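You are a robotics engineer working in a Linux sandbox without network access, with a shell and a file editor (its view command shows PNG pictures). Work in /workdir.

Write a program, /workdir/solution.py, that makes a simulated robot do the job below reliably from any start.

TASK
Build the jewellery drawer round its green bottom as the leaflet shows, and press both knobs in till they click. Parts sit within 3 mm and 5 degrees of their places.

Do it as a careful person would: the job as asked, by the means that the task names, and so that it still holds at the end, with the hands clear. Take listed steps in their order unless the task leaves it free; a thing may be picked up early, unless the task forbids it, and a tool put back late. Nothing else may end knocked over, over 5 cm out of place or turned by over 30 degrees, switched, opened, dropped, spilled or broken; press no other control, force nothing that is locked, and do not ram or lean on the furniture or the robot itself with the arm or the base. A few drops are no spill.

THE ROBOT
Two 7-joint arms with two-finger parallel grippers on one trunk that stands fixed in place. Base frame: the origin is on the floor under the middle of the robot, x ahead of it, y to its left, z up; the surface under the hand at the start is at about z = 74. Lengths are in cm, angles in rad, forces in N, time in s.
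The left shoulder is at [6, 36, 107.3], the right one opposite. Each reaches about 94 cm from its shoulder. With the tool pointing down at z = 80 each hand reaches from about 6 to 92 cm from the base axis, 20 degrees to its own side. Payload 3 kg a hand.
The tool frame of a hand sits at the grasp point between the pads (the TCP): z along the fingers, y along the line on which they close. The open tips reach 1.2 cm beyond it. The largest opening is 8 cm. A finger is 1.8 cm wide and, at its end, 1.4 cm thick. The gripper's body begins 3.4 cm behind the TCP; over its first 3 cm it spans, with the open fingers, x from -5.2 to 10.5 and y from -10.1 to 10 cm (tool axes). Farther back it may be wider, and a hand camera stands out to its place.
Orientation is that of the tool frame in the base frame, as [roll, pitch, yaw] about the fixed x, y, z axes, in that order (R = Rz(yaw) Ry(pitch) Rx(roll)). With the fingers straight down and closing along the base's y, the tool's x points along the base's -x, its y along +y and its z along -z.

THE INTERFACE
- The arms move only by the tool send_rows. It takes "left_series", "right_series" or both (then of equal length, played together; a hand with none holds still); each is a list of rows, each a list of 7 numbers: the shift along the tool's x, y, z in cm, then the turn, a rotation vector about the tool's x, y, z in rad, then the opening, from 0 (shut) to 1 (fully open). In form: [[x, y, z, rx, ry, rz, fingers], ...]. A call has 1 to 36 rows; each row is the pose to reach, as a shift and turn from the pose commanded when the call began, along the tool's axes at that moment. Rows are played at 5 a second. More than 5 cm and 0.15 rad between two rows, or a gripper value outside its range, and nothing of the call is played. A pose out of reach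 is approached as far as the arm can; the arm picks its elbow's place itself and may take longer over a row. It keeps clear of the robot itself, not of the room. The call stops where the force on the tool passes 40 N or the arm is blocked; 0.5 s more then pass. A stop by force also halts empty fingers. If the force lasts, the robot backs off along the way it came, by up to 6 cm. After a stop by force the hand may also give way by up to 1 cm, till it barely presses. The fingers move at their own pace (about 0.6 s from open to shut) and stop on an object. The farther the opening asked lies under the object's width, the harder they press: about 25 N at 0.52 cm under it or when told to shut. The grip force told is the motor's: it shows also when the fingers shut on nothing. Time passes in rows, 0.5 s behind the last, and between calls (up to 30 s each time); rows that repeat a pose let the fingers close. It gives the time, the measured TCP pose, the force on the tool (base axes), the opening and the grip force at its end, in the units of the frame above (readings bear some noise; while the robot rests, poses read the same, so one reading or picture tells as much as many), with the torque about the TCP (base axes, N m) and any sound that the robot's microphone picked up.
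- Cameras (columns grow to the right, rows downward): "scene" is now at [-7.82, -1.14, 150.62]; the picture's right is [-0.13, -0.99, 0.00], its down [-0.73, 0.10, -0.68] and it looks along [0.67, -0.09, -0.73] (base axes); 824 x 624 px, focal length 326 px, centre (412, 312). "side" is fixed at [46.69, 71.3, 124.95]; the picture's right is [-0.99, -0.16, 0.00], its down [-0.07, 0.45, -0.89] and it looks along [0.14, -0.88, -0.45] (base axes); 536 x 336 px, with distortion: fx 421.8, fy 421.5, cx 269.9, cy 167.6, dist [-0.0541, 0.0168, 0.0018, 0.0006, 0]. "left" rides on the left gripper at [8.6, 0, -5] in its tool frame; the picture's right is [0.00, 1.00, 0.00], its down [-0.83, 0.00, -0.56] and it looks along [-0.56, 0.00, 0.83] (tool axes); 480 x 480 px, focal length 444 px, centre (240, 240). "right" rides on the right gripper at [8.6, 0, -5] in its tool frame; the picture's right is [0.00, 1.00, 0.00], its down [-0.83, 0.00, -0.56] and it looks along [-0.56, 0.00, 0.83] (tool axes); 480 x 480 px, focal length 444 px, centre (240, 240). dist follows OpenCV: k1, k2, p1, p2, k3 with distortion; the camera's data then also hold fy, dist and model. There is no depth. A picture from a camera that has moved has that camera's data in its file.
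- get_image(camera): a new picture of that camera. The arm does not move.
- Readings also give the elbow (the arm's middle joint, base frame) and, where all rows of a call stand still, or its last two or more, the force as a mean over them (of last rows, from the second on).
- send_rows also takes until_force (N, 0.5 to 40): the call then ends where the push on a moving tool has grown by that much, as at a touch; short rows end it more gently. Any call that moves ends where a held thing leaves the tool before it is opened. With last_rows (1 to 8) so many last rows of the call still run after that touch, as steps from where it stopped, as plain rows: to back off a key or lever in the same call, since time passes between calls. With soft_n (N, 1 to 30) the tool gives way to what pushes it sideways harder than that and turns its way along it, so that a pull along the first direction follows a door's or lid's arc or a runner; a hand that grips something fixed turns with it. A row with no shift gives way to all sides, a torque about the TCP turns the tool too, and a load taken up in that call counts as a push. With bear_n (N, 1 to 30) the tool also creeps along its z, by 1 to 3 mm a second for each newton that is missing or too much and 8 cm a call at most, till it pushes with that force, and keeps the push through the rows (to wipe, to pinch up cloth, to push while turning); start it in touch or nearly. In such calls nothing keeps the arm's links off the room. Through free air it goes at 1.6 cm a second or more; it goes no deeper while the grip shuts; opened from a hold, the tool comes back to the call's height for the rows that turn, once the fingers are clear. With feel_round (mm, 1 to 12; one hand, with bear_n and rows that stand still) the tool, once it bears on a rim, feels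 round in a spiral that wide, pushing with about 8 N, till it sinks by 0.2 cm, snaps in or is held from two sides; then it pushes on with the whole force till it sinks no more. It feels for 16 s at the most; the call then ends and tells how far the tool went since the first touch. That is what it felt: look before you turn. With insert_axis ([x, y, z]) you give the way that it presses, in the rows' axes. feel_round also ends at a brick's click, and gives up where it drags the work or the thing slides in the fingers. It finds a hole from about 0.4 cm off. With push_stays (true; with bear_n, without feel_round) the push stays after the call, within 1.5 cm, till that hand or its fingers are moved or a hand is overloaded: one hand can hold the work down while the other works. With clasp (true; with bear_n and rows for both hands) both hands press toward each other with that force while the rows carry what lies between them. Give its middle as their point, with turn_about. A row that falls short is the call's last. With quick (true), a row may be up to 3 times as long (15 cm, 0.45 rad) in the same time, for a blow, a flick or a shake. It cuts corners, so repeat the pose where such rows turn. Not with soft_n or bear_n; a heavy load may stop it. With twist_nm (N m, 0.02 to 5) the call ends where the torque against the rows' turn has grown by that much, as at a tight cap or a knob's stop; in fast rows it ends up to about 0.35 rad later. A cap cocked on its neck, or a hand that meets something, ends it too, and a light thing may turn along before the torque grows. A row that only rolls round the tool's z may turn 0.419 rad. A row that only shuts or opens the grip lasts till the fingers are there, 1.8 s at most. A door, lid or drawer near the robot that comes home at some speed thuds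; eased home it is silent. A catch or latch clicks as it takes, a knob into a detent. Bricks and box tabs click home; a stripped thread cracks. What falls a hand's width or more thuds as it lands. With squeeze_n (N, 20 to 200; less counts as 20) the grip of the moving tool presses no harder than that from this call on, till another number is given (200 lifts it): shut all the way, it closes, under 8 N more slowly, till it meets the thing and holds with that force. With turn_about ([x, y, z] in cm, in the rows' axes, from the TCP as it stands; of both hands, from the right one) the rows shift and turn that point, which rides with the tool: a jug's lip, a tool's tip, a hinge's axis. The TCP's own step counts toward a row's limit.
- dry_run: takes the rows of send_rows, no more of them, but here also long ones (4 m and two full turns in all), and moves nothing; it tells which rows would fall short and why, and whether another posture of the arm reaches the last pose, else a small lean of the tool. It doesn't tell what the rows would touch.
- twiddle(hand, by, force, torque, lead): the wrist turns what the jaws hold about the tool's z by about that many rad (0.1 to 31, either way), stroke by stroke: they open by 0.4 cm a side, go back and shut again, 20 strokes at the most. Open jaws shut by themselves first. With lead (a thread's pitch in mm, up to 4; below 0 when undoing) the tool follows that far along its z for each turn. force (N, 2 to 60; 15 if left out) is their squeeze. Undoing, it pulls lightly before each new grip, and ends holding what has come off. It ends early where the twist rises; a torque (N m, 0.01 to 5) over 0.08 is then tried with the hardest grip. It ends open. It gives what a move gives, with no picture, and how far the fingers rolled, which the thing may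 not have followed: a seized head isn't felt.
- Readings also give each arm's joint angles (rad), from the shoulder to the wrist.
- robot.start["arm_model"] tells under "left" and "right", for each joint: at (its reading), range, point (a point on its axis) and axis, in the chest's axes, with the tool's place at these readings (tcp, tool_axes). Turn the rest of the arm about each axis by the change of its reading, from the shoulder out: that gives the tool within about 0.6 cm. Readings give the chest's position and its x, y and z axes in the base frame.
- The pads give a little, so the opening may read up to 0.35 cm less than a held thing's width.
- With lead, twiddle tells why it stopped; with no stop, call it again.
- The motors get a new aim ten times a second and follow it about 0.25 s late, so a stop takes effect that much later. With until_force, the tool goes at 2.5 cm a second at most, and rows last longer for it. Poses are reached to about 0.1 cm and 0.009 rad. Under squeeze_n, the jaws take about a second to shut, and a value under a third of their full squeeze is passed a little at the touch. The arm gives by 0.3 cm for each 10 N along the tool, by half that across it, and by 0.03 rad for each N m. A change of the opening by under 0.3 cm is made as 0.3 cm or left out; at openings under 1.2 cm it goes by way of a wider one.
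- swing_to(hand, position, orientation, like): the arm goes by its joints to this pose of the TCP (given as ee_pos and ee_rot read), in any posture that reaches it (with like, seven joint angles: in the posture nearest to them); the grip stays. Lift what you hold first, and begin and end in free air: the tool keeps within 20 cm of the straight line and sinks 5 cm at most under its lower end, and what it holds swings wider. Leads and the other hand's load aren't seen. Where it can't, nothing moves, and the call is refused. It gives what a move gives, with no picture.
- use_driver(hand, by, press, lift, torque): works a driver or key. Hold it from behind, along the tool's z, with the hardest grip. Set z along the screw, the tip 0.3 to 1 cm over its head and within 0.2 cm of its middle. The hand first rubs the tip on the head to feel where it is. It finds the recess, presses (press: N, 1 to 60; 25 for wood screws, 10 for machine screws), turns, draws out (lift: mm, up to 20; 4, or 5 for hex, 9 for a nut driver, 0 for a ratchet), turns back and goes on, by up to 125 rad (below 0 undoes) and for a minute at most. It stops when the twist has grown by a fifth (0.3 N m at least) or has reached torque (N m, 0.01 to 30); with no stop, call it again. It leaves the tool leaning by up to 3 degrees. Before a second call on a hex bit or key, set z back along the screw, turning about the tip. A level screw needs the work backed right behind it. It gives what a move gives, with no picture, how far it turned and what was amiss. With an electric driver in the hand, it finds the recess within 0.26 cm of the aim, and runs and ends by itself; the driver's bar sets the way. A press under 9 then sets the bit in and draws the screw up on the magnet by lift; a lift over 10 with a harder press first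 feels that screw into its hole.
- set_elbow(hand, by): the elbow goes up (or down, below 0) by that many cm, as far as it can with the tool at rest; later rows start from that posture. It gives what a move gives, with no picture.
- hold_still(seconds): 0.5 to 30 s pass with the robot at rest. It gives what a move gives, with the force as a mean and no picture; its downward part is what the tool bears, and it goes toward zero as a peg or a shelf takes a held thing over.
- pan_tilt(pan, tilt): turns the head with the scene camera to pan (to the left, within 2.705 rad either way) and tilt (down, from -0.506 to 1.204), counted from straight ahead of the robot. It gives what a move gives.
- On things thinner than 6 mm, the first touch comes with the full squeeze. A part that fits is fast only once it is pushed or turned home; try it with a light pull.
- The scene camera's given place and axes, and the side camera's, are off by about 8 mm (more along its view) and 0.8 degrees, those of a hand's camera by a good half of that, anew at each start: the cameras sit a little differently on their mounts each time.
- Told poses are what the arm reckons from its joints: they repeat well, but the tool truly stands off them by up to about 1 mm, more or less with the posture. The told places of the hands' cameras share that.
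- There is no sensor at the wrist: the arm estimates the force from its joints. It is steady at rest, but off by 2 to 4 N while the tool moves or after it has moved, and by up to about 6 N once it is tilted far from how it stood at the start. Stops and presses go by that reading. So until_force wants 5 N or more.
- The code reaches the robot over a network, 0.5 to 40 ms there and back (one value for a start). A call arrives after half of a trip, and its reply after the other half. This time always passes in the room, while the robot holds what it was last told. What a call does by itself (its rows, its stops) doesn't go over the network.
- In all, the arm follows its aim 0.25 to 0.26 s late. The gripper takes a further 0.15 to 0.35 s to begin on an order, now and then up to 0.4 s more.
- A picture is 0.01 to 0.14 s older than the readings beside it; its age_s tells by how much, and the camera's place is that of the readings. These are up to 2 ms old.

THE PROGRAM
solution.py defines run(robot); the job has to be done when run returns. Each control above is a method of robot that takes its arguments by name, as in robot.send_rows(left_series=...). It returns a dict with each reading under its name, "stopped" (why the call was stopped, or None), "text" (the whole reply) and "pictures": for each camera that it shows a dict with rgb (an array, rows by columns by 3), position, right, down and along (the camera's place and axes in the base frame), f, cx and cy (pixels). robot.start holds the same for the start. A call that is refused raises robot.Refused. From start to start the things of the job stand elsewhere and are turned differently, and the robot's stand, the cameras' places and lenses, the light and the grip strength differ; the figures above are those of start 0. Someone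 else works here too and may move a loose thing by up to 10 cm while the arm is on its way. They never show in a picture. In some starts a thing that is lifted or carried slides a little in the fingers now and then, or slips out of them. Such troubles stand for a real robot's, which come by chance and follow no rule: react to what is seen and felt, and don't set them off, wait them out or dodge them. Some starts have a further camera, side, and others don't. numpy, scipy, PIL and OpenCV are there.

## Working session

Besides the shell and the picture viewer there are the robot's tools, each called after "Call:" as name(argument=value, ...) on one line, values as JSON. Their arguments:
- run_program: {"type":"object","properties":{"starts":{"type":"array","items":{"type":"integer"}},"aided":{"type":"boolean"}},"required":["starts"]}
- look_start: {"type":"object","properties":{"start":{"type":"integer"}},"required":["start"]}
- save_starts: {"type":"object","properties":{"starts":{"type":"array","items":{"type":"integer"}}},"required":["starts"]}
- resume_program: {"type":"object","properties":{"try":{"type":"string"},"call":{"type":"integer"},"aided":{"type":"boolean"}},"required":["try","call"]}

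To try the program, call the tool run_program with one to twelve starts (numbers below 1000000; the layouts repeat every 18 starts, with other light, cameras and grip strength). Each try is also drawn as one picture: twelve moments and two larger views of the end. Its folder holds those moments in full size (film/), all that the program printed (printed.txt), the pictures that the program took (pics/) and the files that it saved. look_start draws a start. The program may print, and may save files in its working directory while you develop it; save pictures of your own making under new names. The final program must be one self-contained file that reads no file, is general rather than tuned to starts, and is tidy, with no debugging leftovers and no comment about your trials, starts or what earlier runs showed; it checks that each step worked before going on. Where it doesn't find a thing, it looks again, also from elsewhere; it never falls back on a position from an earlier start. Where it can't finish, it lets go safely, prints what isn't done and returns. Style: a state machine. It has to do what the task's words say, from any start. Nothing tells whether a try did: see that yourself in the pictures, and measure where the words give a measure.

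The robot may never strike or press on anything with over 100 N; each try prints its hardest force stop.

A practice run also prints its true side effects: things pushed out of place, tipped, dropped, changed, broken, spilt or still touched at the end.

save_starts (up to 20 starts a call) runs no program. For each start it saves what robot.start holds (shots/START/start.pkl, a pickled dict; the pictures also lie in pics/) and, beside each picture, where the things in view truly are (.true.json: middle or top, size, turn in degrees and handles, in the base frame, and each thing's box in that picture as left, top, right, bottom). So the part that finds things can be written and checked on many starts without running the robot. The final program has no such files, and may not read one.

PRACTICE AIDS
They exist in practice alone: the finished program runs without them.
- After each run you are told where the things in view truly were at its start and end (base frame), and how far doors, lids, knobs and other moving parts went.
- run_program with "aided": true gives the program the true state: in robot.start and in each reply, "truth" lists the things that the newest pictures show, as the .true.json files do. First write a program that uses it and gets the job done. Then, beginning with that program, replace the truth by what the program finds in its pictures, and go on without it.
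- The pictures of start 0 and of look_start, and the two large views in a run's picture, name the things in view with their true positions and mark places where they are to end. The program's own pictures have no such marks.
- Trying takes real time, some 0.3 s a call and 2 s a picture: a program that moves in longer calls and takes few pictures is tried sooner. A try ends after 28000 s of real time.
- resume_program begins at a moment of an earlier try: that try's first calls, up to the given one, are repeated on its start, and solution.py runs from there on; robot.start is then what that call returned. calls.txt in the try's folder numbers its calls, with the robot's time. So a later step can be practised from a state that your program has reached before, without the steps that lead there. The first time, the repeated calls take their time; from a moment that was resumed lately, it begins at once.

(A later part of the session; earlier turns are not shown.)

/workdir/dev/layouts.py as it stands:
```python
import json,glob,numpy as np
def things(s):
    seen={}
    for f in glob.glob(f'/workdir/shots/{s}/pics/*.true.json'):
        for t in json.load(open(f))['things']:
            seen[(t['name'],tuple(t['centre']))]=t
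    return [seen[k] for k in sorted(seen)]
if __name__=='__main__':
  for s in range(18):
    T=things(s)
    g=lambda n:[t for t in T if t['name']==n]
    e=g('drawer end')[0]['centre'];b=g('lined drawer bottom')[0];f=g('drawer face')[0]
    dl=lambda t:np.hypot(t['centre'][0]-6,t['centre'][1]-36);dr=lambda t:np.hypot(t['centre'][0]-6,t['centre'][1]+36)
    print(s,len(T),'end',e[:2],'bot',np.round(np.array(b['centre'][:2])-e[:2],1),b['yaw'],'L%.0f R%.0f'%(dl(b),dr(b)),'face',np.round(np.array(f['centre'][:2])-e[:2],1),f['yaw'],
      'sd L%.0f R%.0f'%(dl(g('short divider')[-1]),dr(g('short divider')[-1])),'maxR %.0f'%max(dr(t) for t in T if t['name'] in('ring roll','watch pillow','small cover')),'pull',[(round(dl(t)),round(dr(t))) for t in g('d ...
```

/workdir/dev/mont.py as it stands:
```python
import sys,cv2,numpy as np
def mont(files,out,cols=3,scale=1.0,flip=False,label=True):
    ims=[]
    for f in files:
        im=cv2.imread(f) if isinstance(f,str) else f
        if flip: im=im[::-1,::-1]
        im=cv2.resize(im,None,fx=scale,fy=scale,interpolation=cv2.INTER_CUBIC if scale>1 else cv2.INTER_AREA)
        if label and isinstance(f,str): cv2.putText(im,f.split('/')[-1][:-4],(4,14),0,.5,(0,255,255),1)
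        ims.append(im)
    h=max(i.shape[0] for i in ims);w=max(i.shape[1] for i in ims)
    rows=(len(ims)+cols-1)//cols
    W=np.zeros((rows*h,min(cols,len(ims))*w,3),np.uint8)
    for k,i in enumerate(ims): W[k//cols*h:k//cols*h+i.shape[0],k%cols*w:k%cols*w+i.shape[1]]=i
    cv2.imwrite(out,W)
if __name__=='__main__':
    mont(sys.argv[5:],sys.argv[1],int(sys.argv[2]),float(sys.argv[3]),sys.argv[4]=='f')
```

```bash
cd /workdir && sed -n 260,500p dev/p5_job.py; cat dev/hook.py dev/build.py dev/dbg.py dev/score.py
```

```text
            return self.finish
        things = sorted((thing for thing in self.loose if thing.kind == step.kind),
                        key=lambda thing: (not upright(thing), norm(thing.middle - self.site[:3, 3])))
        self.move = next(filter(None, (self.plan_onward(thing, step) for thing in things)), None)
        self.move = self.move or self.plan_aside(things[0], lambda moved: self.plan_onward(moved, step))
        return self.pick

    def pick(self):
        thing, grip = self.move.thing, self.move.grip
        arm = self.use(self.move.arm)
        arm.opening = 8.0
        planned = thing.pose
        self.travel(thing.pose @ grip.tool @ shift(z=-9))
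        views = [arm.look()]
        self.track(thing, views, 0.25)
        if norm(thing.pose[:3, 3] - planned[:3, 3]) > 0.5:
            return self.plan if "face" in self.built else self.make_room
        arm.opening = grip.opening
        arm.go(thing.pose @ grip.tool @ shift(z=-3.2), stride=1.2, dwell=3)
        self.track(thing, [views[0], arm.look()], 0.08)
        tool = thing.pose @ grip.tool
        arm.settle(tool @ shift(z=-2.2), np.zeros((1, 3)), 0.09)
        if arm.feel(tool, 8, 0.3) and apart(arm.pose, tool)[0] > 0.25:
            arm.go(arm.aim @ shift(z=-3), stride=1)
            raise Trouble(f"the fingers met something on the way to the {thing.kind}")
        arm.grip(0, squeeze_n=25 if thing.shape.colour == "red" else 60)
        if not -0.4 < arm.gap - grip.width < 0.2:
            gap = arm.gap
            arm.grip(grip.opening)
            self.missing = thing
            raise Trouble(f"the fingers closed to {gap:.1f} cm, not on the {thing.kind}")
        self.gauge_grip(arm.look())
        arm.go(shift(z=1.2) @ arm.aim, stride=0.3, dwell=0)
        return self.place

    def gauge_grip(self, view):
        """Measures how a thing that still rests sits in the fingers."""
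        thing, grip = self.move.thing, self.move.grip
        off = inverse(view.tool) @ thing.pose @ grip.tool
        thing.pose = view.tool @ pose_of(off[:3, 3] * [1, 0, 1], turn_of(off) * Y) @ inverse(grip.tool)
        Fit([thing], [view], freedom((0.08, 0.04, 0.05), (0.002, 0.003, 0.002), view.tool), self.scene)
        self.held = inverse(view.tool) @ thing.pose
        self.held_bias = np.eye(4)
        self.held_bias = inverse(self.held_now(view, self.scene)) @ self.held

    def held_now(self, view, scene):
        """The pose in the fingers as one picture has it."""
        thing = self.move.thing
        fits = []
        for slide in (0.1, 0.45):
            probe = Thing(thing.kind, view.tool @ self.held)
            turn = min(slide * 1.5 / thing.shape.size.max() + 0.01, 0.2)
            spread = freedom((slide, 0.02, slide), (0.002, turn, 0.002), view.tool)
            fits.append(Fit([probe], [view], spread, [other for other in scene if other is not thing]))
        fit = max(fits, key=lambda fit: fit.support + 0.08 * (fit is fits[0]))
        return inverse(view.tool) @ fit.things[0].pose @ self.held_bias

    def sight_in(self, views):
        """Measures the held thing and the seat's anchors in the newest picture and those before."""
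        thing, seat, view = self.move.thing, self.move.seat, views[-1]
        now = self.held_now(view, self.scene)
        corners = thing.shape.corners
        moves, ray = carry(now, corners) - carry(self.held, corners), unit(carry(now, corners) - view.arm.mount[:3, 3])
        slip = norm(moves - 0.6 * ray * (moves * ray).sum(1, keepdims=True)).max()
        if slip > 0.1 + 0.008 * thing.shape.size.max():
            print(f"the {thing.kind} has slid {slip:.2f} cm in the fingers")
            self.held = now
        if seat.anchors:
            for seen in views:
                seen.load = Thing(thing.kind, seen.tool @ self.held)
            fit = Fit(seat.anchors, views, resting(0.12, 0.004, 0.07), self.others(thing))
            if fit.support < 0.35:
                fit.undo()
                raise Trouble("the place for the part is not where it was")

    def seat_tool(self, height, offset=(0, 0, 0)):
        """The tool's pose with the held thing at a height over its seat."""
        seat = self.move.seat
        low = max(seat.release + 0.1, seat.entry - 1.6) if seat.entry > 1 else 0.05
        dodge = np.multiply(seat.dodge, np.clip((height - low) / max(seat.entry - 0.4 - low, 0.1), 0, 1))
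        return pose_of(height * Z + dodge + offset) @ seat.locate() @ inverse(self.held)

    def place(self):
        thing, seat, arm = self.move.thing, self.move.seat, self.move.arm
        arm.clicks = 0
        self.travel(self.seat_tool(seat.entry + 5))
        views = [arm.look()]
        self.sight_in(views)
        corners = carry(self.held, thing.shape.bounds.corners)
        reach = 0.07
        for u, v in ((0, 0), (0, 0), (1, 0), (-1, 0), (0, 1), (0, -1), (1, 1), (-1, -1), (1, -1), (-1, 1)):
            offset = seat.locate()[:3, :2] @ [reach * u, reach * v] * [1, 1, 0]
            arm.go(self.seat_tool(seat.entry + 0.9, offset), stride=0.8, dwell=2)
            views = [views[0], arm.look()]
            self.sight_in(views)
            arm.settle(self.seat_tool(seat.entry + 0.4, offset), corners)
            height = self.lower(offset)
            print('height', height)
            if height < seat.release + 0.18 + (seat.step.proud if seat.step else 0):
                return self.snap_in if seat.step and thing.kind == "knob" else self.let_go
            print(f"the {thing.kind} stopped {height:.2f} cm over its seat")
            arm.go(shift(z=seat.entry + 0.6 - height) @ arm.aim, stride=0.4, dwell=0)
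        raise Trouble(f"the {thing.kind} does not go in")

    def lower(self, offset):
        """Lowers the held thing till it is seated or stopped; gives its height over the seat."""
        seat, arm = self.move.seat, self.move.arm
        last = seat.release or -0.4
        heights = np.linspace(seat.entry + 0.4, last, 2 + int((seat.entry - last) / 0.9))
        for height in heights[1:]:
            arm.trim()
            if arm.feel(self.seat_tool(height, offset)):
                break
        return arm.pose[2, 3] - self.seat_tool(0)[2, 3]

    def snap_in(self):
        """Presses the held knob in till it clicks."""
        arm = self.move.arm
        for force in (20, 30, 35):
            if not arm.clicks:
                arm.feel(shift(z=-1.6) @ arm.aim, force, 0.1)
        print('snap', arm.clicks, arm.pose[2, 3] - self.seat_tool(0)[2, 3])
        if arm.clicks:
            self.clicked.add(self.move.seat.step.name)
        return self.let_go

    def let_go(self):
        thing, seat, arm = self.move.thing, self.move.seat, self.move.arm
        thing.pose = seat.locate() @ seat.rests
        self.held = None
        arm.grip(self.move.grip.width + 0.5)
        arm.go(shift(z=max(2.5, TABLE + 6.6 - arm.aim[2, 3])) @ arm.aim, stride=0.6, dwell=0)
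        if seat.step is None:
            return self.plan if "face" in self.built else self.make_room
        self.loose.remove(thing)
        self.built[seat.step.name] = thing
        if seat.step.press:
            self.press(seat.step)
        return self.check

    def press(self, step):
        """Presses a part home with the shut fingertips."""
        thing = self.built[step.name]
        top = carry(guided_pose(step, self.built), [0, 0, thing.shape.high[2]])
        arm, tool = self.plan_touch(top, 0.0, but=thing)
        self.use(arm).grip(0, squeeze_n=20)
        self.travel(shift(z=step.release + 1.0) @ tool)
        arm.feel(shift(z=-0.6) @ tool, 6)
        arm.feel(shift(z=-1.5) @ tool, step.press, 0.1)
        print("press", step.name, arm.pose[2, 3] - tool[2, 3], arm.force, step.name in self.clicked)
        arm.go(shift(z=2) @ tool, stride=0.5, dwell=0)

    def inspect(self, newest=None):
        """Measures the drawer as a whole and then each of its parts; gives the views."""
        parts = list(self.built.values())
        views = self.views_of(self.built["bottom"].middle + 2 * Z, 27, 2)
        Fit([part for part in parts if part is not newest], views, resting(0.2, 0.012, 0.08), self.scene)
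        for part in parts:
            if part is newest or "end" not in self.built:
                Fit([part], views, resting(0.12, 0.15 / part.shape.size.max(), 1e-4), self.scene)
        return views

    def check(self):
        step = self.move.seat.step
        thing = self.built[step.name]
        views = self.inspect(thing)
        frame = self.built["bottom"].pose
        off = inverse(frame @ PLACES[step.name]) @ drawer_frame(step.name, thing, frame) @ PLACES[step.name]
        size = thing.shape.size.max()
        seated = Fit([Thing(thing.kind, thing.pose)], views, resting(0.01, 0.001, 1e-4), self.others(thing))
        free = Fit([Thing(thing.kind, thing.pose)], views, freedom((0.12, 0.12, 0.2), (0.1 / size, 0.1 / size, 0.2 / size)), self.others(thing))
        print(f"{step.name}: off {off[:3, 3].round(2)} turned {yaw_of(off):.3f} support {seated.support:.2f} free {free.support:.2f} dz {(free.spread @ free.amounts)[2]:.2f}")
        return self.plan

    # -- states: trouble and the end

    def recover(self, state, trouble):
        print(f"{state.__name__}: {trouble}")
        name = self.step.name if self.step else "end"
        self.troubles[name] += 1
        if self.troubles[name] > self.TRIES or state == self.finish:
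            return None
        if self.held is not None:
            arm, thing = self.move.arm, self.move.thing
            if arm.gap > self.move.grip.width - 0.45:
                return None
            thing.pose = shift(z=TABLE - thing.pose[2, 3]) @ thing.pose
            thing.pose[:2, 3] = arm.pose[:2, 3]
            self.held, self.missing = None, thing
        if not self.built:
            return self.survey
        if self.missing:
            return self.search
        return self.plan if "face" in self.built else self.make_room

    def finish(self):
        self.park()
        return None


def mean_pose(poses):
    poses = np.array(poses)
    return pose_of(poses[:, :3, 3].mean(0), Rotation.from_matrix(poses[:, :3, :3]).mean().as_rotvec())


def rack_under(things, height):
    """The rack in which some things stand side by side."""
    frame = level(things[0].pose)
    frame[2, 3] = TABLE
    corners = np.vstack([carry(inverse(frame) @ thing.pose, thing.shape.corners) for thing in things])
    (x0, y0, _), (x1, y1, _) = corners.min(0) - 0.9, corners.max(0) + 0.9
    return Thing("rack", frame, Shape([box((x0, x1), (y0, y1), (0, height))]))


def racked(thing):
    return any(thing.kind in members for members, _ in RACKS)


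def stances(kind):
    if kind == "knob":
        return [LYING]
    return [STANDING, RACKED] if any(kind in members for members, _ in RACKS) else [STANDING]


def has_colour(thing, views, scene):
    return True


def run(robot):
    Job(robot).run()

# ---- dev hook
import pickle, base64, time as _time, re as _re, traceback, builtins
np.set_printoptions(precision=3, suppress=True, linewidth=170)
class Logged:
    def __init__(s, r): s.r = r; s.start = r.start; s.n = RESUME['n'] if RESUME else 0; s.truth = {}; s.clock = 0
    def __getattr__(s, name):
        f = getattr(s.r, name)
        def call(**k):
            out = f(**k); s.n += 1; s.clock = out.get('clock', s.clock)
            if name == 'get_image': s.truth = out.get('truth') or []
            else:
                h = 'left' if 'left_series' in k or k.get('hand') == 'left' else 'right'
                rows = k.get(h + '_series', [])
                snd = ' '.join(l for l in out['text'].split('\n') if _re.search('sound|heard|click|thud|microph', l))
                LOG.write('  #%d t%.0f %s %s n%d %s p%s F%s gap%.2f %s %s\n' % (s.n, s.clock, name[:5], h[0], len(rows), {a: b for a, b in k.items() if 'series' not in a} or '',
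                    np.round(out.get(h + '_ee_pos', 0), 2), np.round(out.get(h + '_ft_force', 0), 1), out.get(h + '_finger_gap', 0), (out['stopped'] or '').replace('the force on the tool changed by as much as was asked', 'TOUCH').split('; the commanded')[0], snd)); LOG.flush()
            return out
        return call
LOG = open('log.txt', 'w'); ROB = [None]
def print(*a):
    t = '[%d t%.0f] ' % (ROB[0].n, ROB[0].clock) + ' '.join(map(str, a)); builtins.print(t); LOG.write(t + '\n')
_fit = Fit.__init__; FITS = []; STATE = ['']
def _dump_things(ts): return [(t.kind, t.pose, t.shape.solids[0].corners if t.kind == 'rack' else None) for t in ts]
def _load_things(ds): return [Thing(k, p, None if c is None else Shape([Hull(c)])) for k, p, c in ds]
_view = View.__init__
def _v(s, picture, arm):
    _view(s, picture, arm); s.n = ROB[0].n
    VIEWS[s.n] = dict(tool=s.tool, told=s.told, gap=arm.gap, hand=arm.name, f=s.focal, cx=picture['cx'], cy=picture['cy'], truth=ROB[0].truth, correction=arm.correction)
    cv2.imwrite('v%04d.png' % s.n, s.rgb[..., ::-1])
View.__init__ = _v; VIEWS = {}
def _f(s, things, views, spread, scene=()):
    _fit(s, things, views, spread, scene)
    if STATE[0] in ('survey', 'search'): return
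    d = (s.spread @ s.amounts)
    LOG.write('  fit%d %s views %s sup %.2f n %d shift %s turn %s\n' % (len(FITS), [t.kind for t in things] if len(things) < 3 else len(things), [v.n for v in views], s.support, s.count, d[:3].round(2), d[3:].round(3)))
    FITS.append(dict(things=_dump_things(things), start=s.start, views=[v.n for v in views], spread=spread, loads=[_dump_things([v.load]) if v.load is not v.fingers else None for v in views],
                     scene=_dump_things([t for t in scene if t not in things]), state=STATE[0]))
Fit.__init__ = _f
def snapshot(J):
    return dict(n=ROB[0].n, fixed=_dump_things(J.fixed), loose=_dump_things(J.loose), built=dict(zip(J.built, _dump_things(J.built.values()))), mat=J.mat.corners,
                plain={k: v for k, v in vars(J).items() if k in ('site', 'clicked', 'given_up', 'troubles')},
                arms=[{k: v for k, v in vars(a).items() if k not in ('robot', 'reply')} for a in J.arms])
def restore(robot):
    d = RESUME; J = Job.__new__(Job); A = Arm.__init__
    Arm.__init__ = lambda s, r, n: None
    J.__init__(robot); Arm.__init__ = A
    for a, v in zip(J.arms, d['arms']): vars(a).update(v); a.robot = robot
    J.fixed, J.loose = _load_things(d['fixed']), _load_things(d['loose']); J.built = dict(zip(d['built'], _load_things(d['built'].values())))
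    J.mat = Hull(d['mat']); vars(J).update(d['plain']); return J
def run(robot):
    robot = ROB[0] = Logged(robot); SN = {}
    J = restore(robot) if RESUME else Job(robot)
    def wrap_state(name):
        f = getattr(Job, name)
        def g(s):
            STATE[0] = name
            LOG.write('== %s #%d %s\n' % (name, robot.n, (J.move.thing.kind, J.move.arm.name, J.move.seat.step and J.move.seat.step.name, 'lean %.2f' % np.arccos(-(J.move.thing.pose @ J.move.grip.tool)[2, 2].clip(-1, 1)), J.move.grip.opening) if name == 'pick' else ''))
            if name in ('plan', 'make_room'):
                SN[robot.n] = snapshot(J); SN[robot.n]['state'] = name
                if STOP and J.step and J.step.name == STOP: return None
            return f(s)
        g.__name__ = name; setattr(Job, name, g)
    for name in Job.STATES if hasattr(Job, 'STATES') else 'survey search make_room slide_bottom plan pick place snap_in let_go check finish'.split(): wrap_state(name)
    if RESUME: J.survey = getattr(J, RESUME['state'])
    try: J.run()
    except Exception: print(traceback.format_exc())
    finally:
        pickle.dump(dict(views=VIEWS, fits=FITS, snaps=SN), open('debug.pkl', 'wb')); print('calls', robot.n, 'cpu %.0f' % _time.process_time()); LOG.close()
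#!/usr/bin/env python3
# build.py [final] [stop=NAME] [resume=RUNDIR:CALL]
import sys,glob,pickle,base64
src=''.join(open(f).read() for f in sorted(glob.glob('/workdir/dev/p[0-9]_*.py')))
a=dict(x.split('=') if '=' in x else (x,1) for x in sys.argv[1:])
if 'final' not in a:
    r='None'
    if 'resume' in a:
        d,n=a['resume'].split(':');S=pickle.load(open(glob.glob(f'/workdir/runs/{d}*/debug.pkl')[0],'rb'))['snaps'];r=S[int(n)]
        r="__import__('pickle').loads(__import__('base64').b64decode(%r))"%base64.b64encode(pickle.dumps(r))
    src+='\nRESUME=%s\nSTOP=%r\n'%(r,a.get('stop'))+open('/workdir/dev/hook.py').read()
    if 'extra' in a: src+=open(a['extra']).read()
compile(src,'s','exec');open('/workdir/solution.py','w').write(src);print(len(src.split('\n')),'lines')
exec(open('/workdir/dev/off.py').read())
def things_of(ds): return [Thing(k,p,None if c is None else Shape([Hull(c)])) for k,p,c in ds]
class Run:
    def __init__(s,pre):
        s.dir=glob.glob(f'/workdir/runs/{pre}*')[0];d=pickle.load(open(s.dir+'/debug.pkl','rb'));s.V,s.F,s.S=d['views'],d['fits'],d['snaps'];s.arms={n:FA(n) for n in('left','right')}
    def view(s,n):
        d=s.V[n];a=s.arms[d['hand']];a.pose=d['tool'];a.gap=d['gap']
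        if n>44 or not np.allclose(d['correction'],np.eye(4)): a.correction=d['correction']
        T=d['told'];return View(dict(rgb=cv2.imread(s.dir+'/v%04d.png'%n)[...,::-1],f=d['f'],cx=d['cx'],cy=d['cy'],position=T[:3,3],right=T[:3,0],down=T[:3,1],along=T[:3,2]),a)
    def fit(s,k):
        f=s.F[k];V=[s.view(n) for n in f['views']]
        for v,l in zip(V,f['loads']):
            if l: v.load=things_of(l)[0]
        return things_of(f['things']),V,things_of(f['scene']),f
    def show(s,i,crop=480,gain=1.3,**o):
        T,V,S,f=s.fit(i);return [overlay(v,T,S,crop=crop,gain=gain,**o) for v in V]
    def raw(s,n,gain=1.3): return (255*(cv2.imread(s.dir+'/v%04d.png'%n)/255.)**(1/gain)).astype(np.uint8)
def sheet(ims,cols=3,f='/workdir/tmp/a.png'):
    h=max(i.shape[0] for i in ims);w=max(i.shape[1] for i in ims);ims=[cv2.copyMakeBorder(i,0,h-i.shape[0]+2,0,w-i.shape[1]+2,cv2.BORDER_CONSTANT) for i in ims]
    ims+=[ims[0]*0]*(-len(ims)%cols);cv2.imwrite(f,np.vstack([np.hstack(ims[i:i+cols]) for i in range(0,len(ims),cols)]))
import sys,glob,pickle,re,numpy as np
def score(d):
    D=pickle.load(open(d+'/debug.pkl','rb'));L=open(d+'/log.txt').read()
    last={}
    for n in sorted(D['views']):
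        T=D['views'][n]['truth']
        if sum(t['name'] in('drawer side','drawer face','drawer end','lined drawer bottom') for t in T)>=4: last=T
    out=''
    if last:
        b=[t for t in last if t['name']=='lined drawer bottom'][0];a=np.radians(b['yaw']);a=a if np.sin(a)<0 else a+np.pi
        R=np.array([[np.cos(a),np.sin(a),0],[-np.sin(a),np.cos(a),0],[0,0,1]])
        P={'drawer face':[(0,-6.7,2.5)],'drawer end':[(0,6.4,2.5)],'drawer side':[(-9.8,.7,2.5),(9.8,.7,2.5)],'long divider':[(0,0,1.75)],'short divider':[(-3.2,0,1.75),(3.2,0,1.75)],'ring roll':[(-6.4,v,1.85) for v in(-1.25,-3.1,-4.95)],'watch pillow':[(6.4,-3.1,2.3)],'small cover':[(0,-3.1,2.9),(0,3.1,2.9)],'drawer pull':[(-5.8,-8,2.9),(5.8,-8,2.9)],'ebony knob':[(0,-3.1,3.75),(0,3.1,3.75)]}
        E=[]
        for t in last:
            if t['name'] in P:
                p=R@(np.array(t['centre'])-[*b['centre'][:2],74]);e=min(np.linalg.norm(p-q) for q in P[t['name']]);dy=(t['yaw']-b['yaw']+90)%180-90
                E.append((e,t['name'],t['tilt'],0 if 'knob' in t['name'] else dy))
        out='%d parts seen, worst %.2f %s tilt %d yaw %d'%(len(E),*max(E)[:2],max(e[2] for e in E),max(abs(e[3]) for e in E))
    print(d.split('/')[-1],out,'snaps',L.count('heard: snap'))
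    for l in L.split('\n'):
        if l.startswith('[') and not re.search(r'\] (height|press|snap [1-9]|calls)',l):
            m=re.search(r'off \[(.*)\] turned (.*) support (.*) free (.*) dz (.*)',l)
            if m and max(map(abs,map(float,m[1].split())))<.2 and float(m[3])>.6 and float(m[4])-float(m[3])<.13: continue
            print('   ',l[:170])
        elif 'Error' in l or 'File "' in l: print('   ',l[:170])
for p in sys.argv[1:]:
    for d in sorted(glob.glob(f'/workdir/runs/{p}*')): score(d)
```

```bash
cd /workdir && export OMP_NUM_THREADS=1 OPENBLAS_NUM_THREADS=1; python3 dev/score.py 015 | cut -c1-150 | head -90; cat dev/off.py
```

```text
015_start0 15 parts seen, worst 43.45 ring roll tilt 22 yaw 85 snaps 0
    [126 t231] pick: the face is not where it was
    [132 t238] found the face again
    [327 t510] the short divider stopped 4.48 cm over its seat
    [337 t521] the short divider stopped 1.51 cm over its seat
    [346 t534] the short divider stopped 1.51 cm over its seat
    [355 t546] the short divider stopped 1.53 cm over its seat
    [367 t562] the short divider stopped 1.52 cm over its seat
    [370 t565] the short divider has slid 0.33 cm in the fingers
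    [375 t573] the short divider stopped 1.86 cm over its seat
    [383 t584] the short divider stopped 1.84 cm over its seat
    [394 t598] the short divider stopped 1.81 cm over its seat
    [406 t613] the short divider stopped 2.47 cm over its seat
    [415 t624] the short divider stopped 1.82 cm over its seat
    [416 t627] place: the short divider does not go in
015_start19 15 parts seen, worst 37.38 ring roll tilt 1 yaw 88 snaps 0
    [55 t102] slide_bottom: the bottom is not where it was
    [61 t110] found the bottom again
    [148 t229] the left side has slid 0.40 cm in the fingers
    [226 t335] the end stopped 0.26 cm over its seat
    [241 t355] the end stopped 0.28 cm over its seat
    [256 t376] the end stopped 0.30 cm over its seat
    [271 t397] the end stopped 0.33 cm over its seat
    [282 t414] the end stopped 0.36 cm over its seat
    [297 t434] the end stopped 0.28 cm over its seat
    [312 t455] the end stopped 0.35 cm over its seat
    [323 t469] the end stopped 3.43 cm over its seat
    [326 t472] the end has slid 0.33 cm in the fingers
    [335 t486] the end stopped 0.62 cm over its seat
    [350 t506] the end stopped 0.55 cm over its seat
    [351 t509] place: the end does not go in
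015_start20 15 parts seen, worst 37.84 small cover tilt 0 yaw 85 snaps 0
    [46 t90] slide_bottom: the fingertips cannot get at the place
    [48 t92] slide_bottom: the fingertips cannot get at the place
    [50 t93] slide_bottom: the fingertips cannot get at the place
    [52 t95] slide_bottom: the fingertips cannot get at the place
    [54 t96] slide_bottom: the fingertips cannot get at the place
    [56 t98] slide_bottom: the fingertips cannot get at the place
    [58 t100] slide_bottom: the fingertips cannot get at the place
    [60 t101] slide_bottom: the fingertips cannot get at the place
015_start24 15 parts seen, worst 0.15 long divider tilt 2 yaw 0 snaps 2
    [318 t492] the short divider has slid 0.22 cm in the fingers
    [345 t536] the roll has slid 0.26 cm in the fingers
    [355 t548] the roll stopped 2.59 cm over its seat
    [374 t572] back roll: off [ 0.04  0.04 -0.05] turned 0.002 support 0.56 free 0.81 dz 0.31
    [416 t629] the roll has slid 0.25 cm in the fingers
    [471 t710] the cover has slid 0.31 cm in the fingers
    [565 t847] the knob has slid 0.13 cm in the fingers
015_start29 15 parts seen, worst 40.67 ring roll tilt 0 yaw 83 snaps 0
    [62 t109] the knob stopped 0.21 cm over its seat
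    [72 t118] the knob stopped 0.21 cm over its seat
    [82 t128] the knob stopped 0.20 cm over its seat
    [88 t134] the knob stopped 0.20 cm over its seat
    [95 t141] the knob stopped 0.19 cm over its seat
    [101 t147] the knob stopped 0.19 cm over its seat
    [109 t155] the knob stopped 0.19 cm over its seat
    [115 t161] the knob stopped 0.19 cm over its seat
    [122 t168] the knob stopped 0.19 cm over its seat
    [130 t176] the knob stopped 0.18 cm over its seat
    [131 t178] place: the knob does not go in
015_start33 15 parts seen, worst 14.44 drawer pull tilt 0 yaw 68 snaps 0
    [257 t385] the short divider stopped 0.91 cm over its seat
    [260 t389] the short divider has slid 0.30 cm in the fingers
    [370 t552] pick: the fingers closed to 0.1 cm, not on the roll
    [375 t563] found the roll again
    [549 t812] the knob has slid 0.16 cm in the fingers
    [550 t812] place: the right arm was stopped: out of reach
import sys,pickle,glob,time,json
import numpy as np,cv2
sys.path.insert(0,'/workdir/dev')
from mont import mont
import layouts
src=''.join(open(f).read() for f in sorted(glob.glob('/workdir/dev/p[0-9]*.py')))
exec(compile(src,'all','exec'))
open('/workdir/tmp/all.py','w').write(src)
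np.set_printoptions(precision=3,suppress=True,linewidth=160)
class FA:
    def __init__(s,n): s.name=n;s.correction=np.eye(4);s.mat=np.log([87,116,117])
def mkview(d,arm):
    t=d['tool']
    if isinstance(t,tuple): T=np.eye(4);T[:3,:3]=t[1];T[:3,3]=t[0];t=T
    arm.pose=t;arm.gap=d.get('gap',8);return View(d,arm)
def survey(s,cal=True):
    f=glob.glob(f'/workdir/runs/*_start{s}/survey.pkl')[0]
    arms={n:FA(n) for n in('left','right')}
    V=[mkview(d,arms[d['hand']]) for d in pickle.load(open(f,'rb'))]
    if cal:
        c=f'/workdir/tmp/cal{s}.pkl'
        try:
            for n,m in pickle.load(open(c,'rb')).items(): arms[n].correction=m
        except FileNotFoundError:
            for a in arms.values(): calibrate(a,[v for v in V if v.arm is a])
            pickle.dump({n:a.correction for n,a in arms.items()},open(c,'wb'))
    return V,arms
STARTS=[0,19,20,22,24,25,28,29,31,33]
def truth(s):
    K={'lined drawer bottom':'bottom','drawer face':'face','drawer end':'end','ring roll':'roll','watch pillow':'pillow','small cover':'cover','drawer pull':'pull'}
    T=layouts.things(s%18);out=[]
    ys=max(t['centre'][1] for t in T if t['name']=='drawer side')
    for t in T:
        k=K.get(t['name'],t['name'])
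        if k=='drawer side': k='left side' if t['centre'][1]==ys else 'right side'
        if k in SHAPES: out.append(Thing(k,shift(*t['centre'][:2],t['foot_top_z'][0])@spin(Z,np.radians(t['yaw']))))
    e=[t for t in out if t.kind=='end'][0].pose[:3,3]
    out.append(Thing('stand',shift(e[0]+15.8,e[1]-29,74)@spin(Z,np.pi/2)))
    return out
def overlay(v,things,scene=(),k=2,crop=True,pad=25,gain=1.):
    P,T,r=v.outline(things,scene);px=v.project(P)[0]
    im=(255*(v.rgb[...,::-1]/255.)**(1/gain)).astype(np.uint8)
    x0=y0=0
    if crop and len(px):
        x0,y0=np.maximum(px.min(0)-pad,0).astype(int);x1,y1=(px.max(0)+pad).astype(int);im=im[y0:y1,x0:x1]
        if crop is not True: k=crop/max(im.shape[:2])
    im=cv2.resize(im,None,fx=k,fy=k,interpolation=cv2.INTER_CUBIC)
    for p,q in zip(px,r): cv2.circle(im,tuple(np.rint(((p-[x0,y0]+.5)*k-.5)*8).astype(int)),7,(0,255,255) if q else (255,0,255),-1,cv2.LINE_AA,3)
    return im
A3={n:FA(n) for n in('left','right')}
for n,x in pickle.load(open('/workdir/dev/cal3.pkl','rb')).items(): A3[n].correction=pose_of(x[:3],x[3:6])
def v3(name,hand=None):
    d=pickle.load(open(glob.glob(f'/workdir/runs/00[3456]_start3/{name}.pkl')[0],'rb'));return mkview(d,A3[d.get('hand',hand)])
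def plan_view(J,extra=(),k=7):
    im=np.full((int(80*k),int(110*k),3),255,np.uint8)
    f=lambda p:np.rint(np.c_[(55-p[:,1])*k,(105-p[:,0])*k]).astype(np.int32)
    for t in [*J.scene,*extra]:
        for so in t.shape.solids: cv2.polylines(im,[cv2.convexHull(f(carry(t.pose,so.corners)))],True,(0,0,0) if t not in extra else (0,0,255),1,cv2.LINE_AA)
    cv2.polylines(im,[cv2.convexHull(f(J.mat.corners))],True,(0,160,0),1)
    for y in(36,-36): cv2.circle(im,tuple(f(np.array([[6,y]]))[0].tolist()),int(80*k),(255,200,200),1)
    return im
```

```bash
cd /workdir && ls runs/015_start0* | head -20; grep -n "== pick" runs/015_start0/log.txt
```

```text
calls.txt
debug.pkl
film
film.png
log.txt
pics
printed.txt
solution.py
v0004.png
v0006.png
v0008.png
v0010.png
v0012.png
v0014.png
v0016.png
v0018.png
v0020.png
v0022.png
v0025.png
v0027.png
109:== pick #124 ('face', 'right', 'face', 'lean 0.00', 3.0)
136:== pick #147 ('face', 'right', 'face', 'lean 0.00', 2.5)
177:== pick #172 ('left side', 'left', 'left side', 'lean 0.00', 2.4)
230:== pick #208 ('right side', 'right', 'right side', 'lean 0.00', 2.4)
280:== pick #240 ('end', 'right', 'end', 'lean 0.00', 2.4)
327:== pick #272 ('long divider', 'right', 'long divider', 'lean 0.00', 2.0)
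374:== pick #304 ('short divider', 'left', 'left divider', 'lean 0.00', 2.0)
379:== pick #307 ('short divider', 'left', 'left divider', 'lean 0.00', 2.0)
```

```bash
cd /workdir && sed -n 40,135p runs/015_start0/log.txt | cut -c1-190
```

```text
  #57 t114 send_ r n4  p[ 65.66 -16.26  83.81] F[ 1.9  0.1 -1.2] gap3.01  
  #58 t116 send_ r n8  p[ 65.63 -16.25  76.87] F[-0.6  1.8 -1.6] gap3.01  
  #59 t118 send_ r n10 {'until_force': 6} p[ 65.69 -16.26  75.76] F[-0.8  1.7 -0.9] gap3.01 stopped in row 8 (right hand): TOUCH 
  #60 t119 send_ r n3  p[ 65.72 -16.26  75.74] F[-2.6  1.9  4.8] gap3.01  
  #61 t122 send_ r n11  p[ 65.71 -12.32  75.75] F[ 0.5 -1.1  4.3] gap3.01  
  #62 t124 send_ r n5  p[ 65.53 -12.35  76.89] F[ 2.   1.7 -3.1] gap3.01  
  #63 t125 send_ r n5  p[ 65.53 -12.31  83.76] F[ 0.6  0.8 -1.6] gap8.00  
  #64 t127 send_ r n9  p[ 72.75 -19.5   95.45] F[-0.1  2.4 -0.5] gap8.00  
  fit2 ['bottom'] views [65] sup 0.97 n 532 shift [ 0.33 -0.13 -0.01] turn [ 0.    -0.     0.082]
  #66 t129 send_ r n5  p[ 65.55 -12.96  83.84] F[-0.3 -1.6 -1.7] gap2.94  
  #67 t131 send_ r n8  p[ 65.53 -12.91  76.83] F[-0.4  1.1 -1.5] gap2.94  
  #68 t133 send_ r n10 {'until_force': 6} p[ 65.54 -12.92  75.76] F[ 0.8  1.6 -0.7] gap2.94 stopped in row 8 (right hand): TOUCH 
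  #69 t134 send_ r n3  p[ 65.56 -12.89  75.73] F[-2.3  0.6  7.7] gap3.01  
  #70 t137 send_ r n11  p[65.62 -9.   75.7 ] F[ 1.2 -1.8  5.1] gap2.98  
  #71 t138 send_ r n5  p[65.45 -8.88 76.84] F[ 0.6  1.2 -3.3] gap2.94  
  #72 t140 send_ r n5  p[65.46 -8.85 83.78] F[-0.1  1.4 -2.5] gap7.97  
  #73 t142 send_ r n7  p[ 71.84 -16.68  95.38] F[ 0.5 -0.1 -0.8] gap7.97  
  fit3 ['bottom'] views [74] sup 0.97 n 532 shift [0.06 0.1  0.03] turn [ 0.    -0.     0.036]
  #75 t144 send_ r n5  p[ 74.7  -19.35  83.81] F[0.4 1.  0.1] gap2.98  
  #76 t146 send_ r n8  p[ 74.65 -19.31  76.86] F[ 0.9  0.2 -2. ] gap2.98  
  #77 t148 send_ r n10 {'until_force': 6} p[ 74.73 -19.34  75.74] F[ 0.6 -0.1 -1.4] gap2.98 stopped in row 8 (right hand): TOUCH 
  #78 t149 send_ r n3  p[ 74.73 -19.31  75.72] F[0.3 0.8 4.9] gap2.94  
  #79 t152 send_ r n11  p[ 70.9  -18.97  75.74] F[ 4.1 -1.6  5.1] gap2.98  
  #80 t153 send_ r n5  p[ 70.66 -18.91  76.89] F[ 0.   0.1 -3.4] gap2.98  
  #81 t155 send_ r n5  p[ 70.66 -18.94  83.77] F[ 1.9  0.7 -2.1] gap8.00  
  #82 t157 send_ r n7  p[ 68.39 -15.75  95.46] F[ 1.3  0.5 -2.7] gap8.00  
  fit4 ['bottom'] views [83] sup 0.97 n 517 shift [ 0.05 -0.07 -0.01] turn [0.    0.    0.022]
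  #84 t158 send_ r n5  p[ 70.82 -18.82  83.83] F[ 1.   0.6 -1.4] gap3.04  
  #85 t160 send_ r n8  p[ 70.82 -18.88  76.87] F[ 0.2 -0.3 -0.2] gap3.04  
  #86 t163 send_ r n10 {'until_force': 6} p[ 70.84 -18.88  75.75] F[ 0.7 -0.7  1.1] gap3.04 stopped in row 8 (right hand): TOUCH 
  #87 t164 send_ r n3  p[ 70.85 -18.87  75.73] F[ 0.3 -1.2  8. ] gap3.04  
  #88 t166 send_ r n11  p[ 67.02 -18.46  75.72] F[ 3.1 -1.5  5.3] gap2.98  
  #89 t168 send_ r n5  p[ 66.86 -18.4   76.87] F[-0.1  0.4 -2. ] gap3.04  
  #90 t170 send_ r n5  p[ 66.88 -18.43  83.81] F[ 0.1  0.5 -1.7] gap7.97  
  #91 t171 send_ r n7  p[ 65.36 -14.86  95.47] F[ 0.   0.8 -1. ] gap7.97  
  fit5 ['bottom'] views [92] sup 0.96 n 461 shift [-0.   -0.02  0.01] turn [ 0.    -0.    -0.005]
  #93 t180 send_ r n36  p[62.3  -6.32 84.96] F[ 0.9  0.6 -1.2] gap2.98  
  #94 t181 send_ r n4  p[61.99 -5.27 83.81] F[1.  1.3 0. ] gap2.98  
  #95 t183 send_ r n8  p[61.9  -5.36 76.93] F[ 1.4 -0.3 -0.8] gap2.98  
  #96 t185 send_ r n10 {'until_force': 6} p[62.01 -5.33 75.89] F[ 0.5  0.2 -2.9] gap2.98 stopped in row 9 (right hand): TOUCH 
  #97 t186 send_ r n3  p[61.96 -5.32 75.89] F[-0.5  0.1  2.1] gap2.98  
  #98 t189 send_ r n11  p[65.14 -4.06 75.89] F[-18.4  -5.3  10.4] gap3.01  
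  #99 t190 send_ r n5  p[65.28 -4.03 76.99] F[-8.7 -0.1  0.7] gap2.98  
  #100 t192 send_ r n5  p[65.54 -4.17 83.81] F[ 1.1  0.9 -1.7] gap8.00  
  #101 t194 send_ r n9  p[ 63.11 -11.44  95.44] F[ 3.9  1.4 -1.9] gap8.00  
  fit6 ['bottom'] views [102] sup 0.97 n 531 shift [ 0.02  0.13 -0.01] turn [-0.  -0.   0.1]
  #103 t196 send_ r n5  p[ 67.79 -17.97  83.79] F[ 1.3  0.7 -2.1] gap2.98  
  #104 t198 send_ r n8  p[ 67.75 -17.95  76.85] F[-0.1 -0.1 -0.8] gap2.98  
  #105 t200 send_ r n10 {'until_force': 6} p[ 67.81 -17.99  75.77] F[ 0.5 -0.6 -0.2] gap2.98 stopped in row 8 (right hand): TOUCH 
  #106 t202 send_ r n3  p[ 67.83 -17.99  75.75] F[-0.3 -1.7  7.6] gap2.98  
  #107 t204 send_ r n8  p[ 65.45 -18.27  75.74] F[5.1 1.3 7.2] gap2.98  
  #108 t205 send_ r n5  p[ 65.27 -18.36  76.89] F[ 1.1  0.6 -1.7] gap2.98  
  #109 t207 send_ r n5  p[ 65.23 -18.35  83.71] F[ 1.8  0.6 -2.6] gap7.97  
  #110 t209 send_ r n7  p[ 61.7  -11.21  95.35] F[ 0.5  0.1 -2.8] gap7.97  
  fit7 ['bottom'] views [111] sup 0.97 n 512 shift [-0.28  0.06  0.  ] turn [ 0.    -0.     0.045]
  #112 t211 send_ r n8  p[64.   -4.05 83.72] F[ 0.8 -0.1 -0.7] gap2.98  
  #113 t213 send_ r n8  p[63.99 -4.1  76.91] F[0.4 0.6 0.2] gap2.98  
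  #114 t215 send_ r n10 {'until_force': 6} p[64.1  -4.09 75.91] F[ 0.2  0.1 -0.2] gap2.98 stopped in row 8 (right hand): TOUCH 
  #115 t217 send_ r n3  p[64.09 -4.04 75.91] F[-3.4 -2.8 11.3] gap2.98  
  #116 t218 send_ r n5  p[65.52 -4.01 75.88] F[-3.3  0.   5.7] gap2.94  
  #117 t220 send_ r n5  p[65.5  -4.13 77.01] F[-0.7  0.2 -1.2] gap2.98  
  #118 t221 send_ r n5  p[65.54 -4.1  83.84] F[ 0.4  1.2 -2.1] gap8.00  
  #119 t223 send_ r n9  p[ 62.55 -12.72  95.47] F[ 2.6  0.4 -1.4] gap8.00  
  fit8 ['bottom'] views [120] sup 0.97 n 532 shift [ 0.07  0.04 -0.01] turn [-0.    -0.     0.035]
  #121 t225 send_ r n3  p[ 62.52 -12.74  94.41] F[ 2.9  0.6 -1.1] gap8.00  
  #123 t226 send_ r n6  p[69.65 -8.48 94.02] F[ 0.8  0.1 -1.9] gap8.00  
  fit9 ['bottom'] views [122, 124] sup 0.93 n 1124 shift [ 0.02 -0.02  0.02] turn [-0. -0.  0.]
  fit10 ['bottom'] views [122, 124] sup 0.93 n 1124 shift [ 0. -0.  0.] turn [-0. -0.  0.]
== plan #124 
== pick #124 ('face', 'right', 'face', 'lean 0.00', 3.0)
  #125 t231 send_ r n21  p[ 56.33 -11.34  87.42] F[ 0.4 -0.3  0.3] gap8.00  
  fit11 ['face'] views [126] sup 0.14 n 173 shift [ 0.42 -0.16 -0.01] turn [-0.     0.    -0.008]
[126 t231] pick: the face is not where it was
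== search #126 
  #127 t233 send_ r n7  p[ 56.76  -8.52 101.19] F[-0.5 -0.5 -3.2] gap8.00  
  #129 t236 send_ r n8  p[ 50.87 -18.89  99.75] F[ 0.8  0.6 -2.2] gap8.00  
  #131 t238 send_ r n12  p[ 62.98 -26.39  95.86] F[ 2.1  0.3 -0.9] gap8.00  
[132 t238] found the face again
== make_room #132 
== slide_bottom #132 
  #133 t241 send_ r n9  p[64.37 -8.28 95.43] F[ 0.8 -1.  -3.4] gap8.00  
  fit12 ['bottom'] views [134] sup 0.97 n 532 shift [ 0.05  0.06 -0.03] turn [-0. -0. -0.]
  #135 t244 send_ r n8  p[ 65.52 -11.2   83.83] F[-0.6  2.5 -0.5] gap3.04  
  #136 t246 send_ r n8  p[ 65.53 -11.21  76.82] F[ 1.1  1.  -0.6] gap3.04  
  #137 t248 send_ r n10 {'until_force': 6} p[ 65.51 -11.23  75.73] F[ 0.9  0.9 -0.7] gap3.04 stopped in row 8 (right hand): TOUCH 
  #138 t249 send_ r n3  p[ 65.52 -11.22  75.73] F[-2.7 -0.7  8. ] gap3.04  
  #139 t251 send_ r n7  p[ 63.6  -10.23  75.73] F[ 2.2 -0.6  5.5] gap3.01  
  #140 t252 send_ r n5  p[ 63.48 -10.28  76.82] F[ 1.6 -1.4 -3. ] gap3.04  
  #141 t254 send_ r n5  p[ 63.45 -10.26  83.79] F[ 0.7  0.  -1.9] gap7.97  
  #142 t256 send_ r n7  p[60.96 -8.63 95.45] F[ 1.9 -0.9 -1.4] gap7.97  
  fit13 ['bottom'] views [143] sup 0.97 n 532 shift [0.02 0.07 0.01] turn [-0.    -0.     0.001]
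  #144 t257 send_ r n3  p[60.8  -8.46 94.41] F[ 2.2 -0.6 -1.6] gap7.97  
  #146 t260 send_ r n12  p[65.4  -8.81 94.6 ] F[ 1.4  1.1 -0.7] gap7.97  
  fit14 ['bottom'] views [145, 147] sup 0.95 n 1124 shift [-0.02 -0.02  0.01] turn [ 0. -0.  0.]
  fit15 ['bottom'] views [145, 147] sup 0.95 n 1124 shift [ 0. -0.  0.] turn [ 0. -0. -0.]
== plan #147 
```

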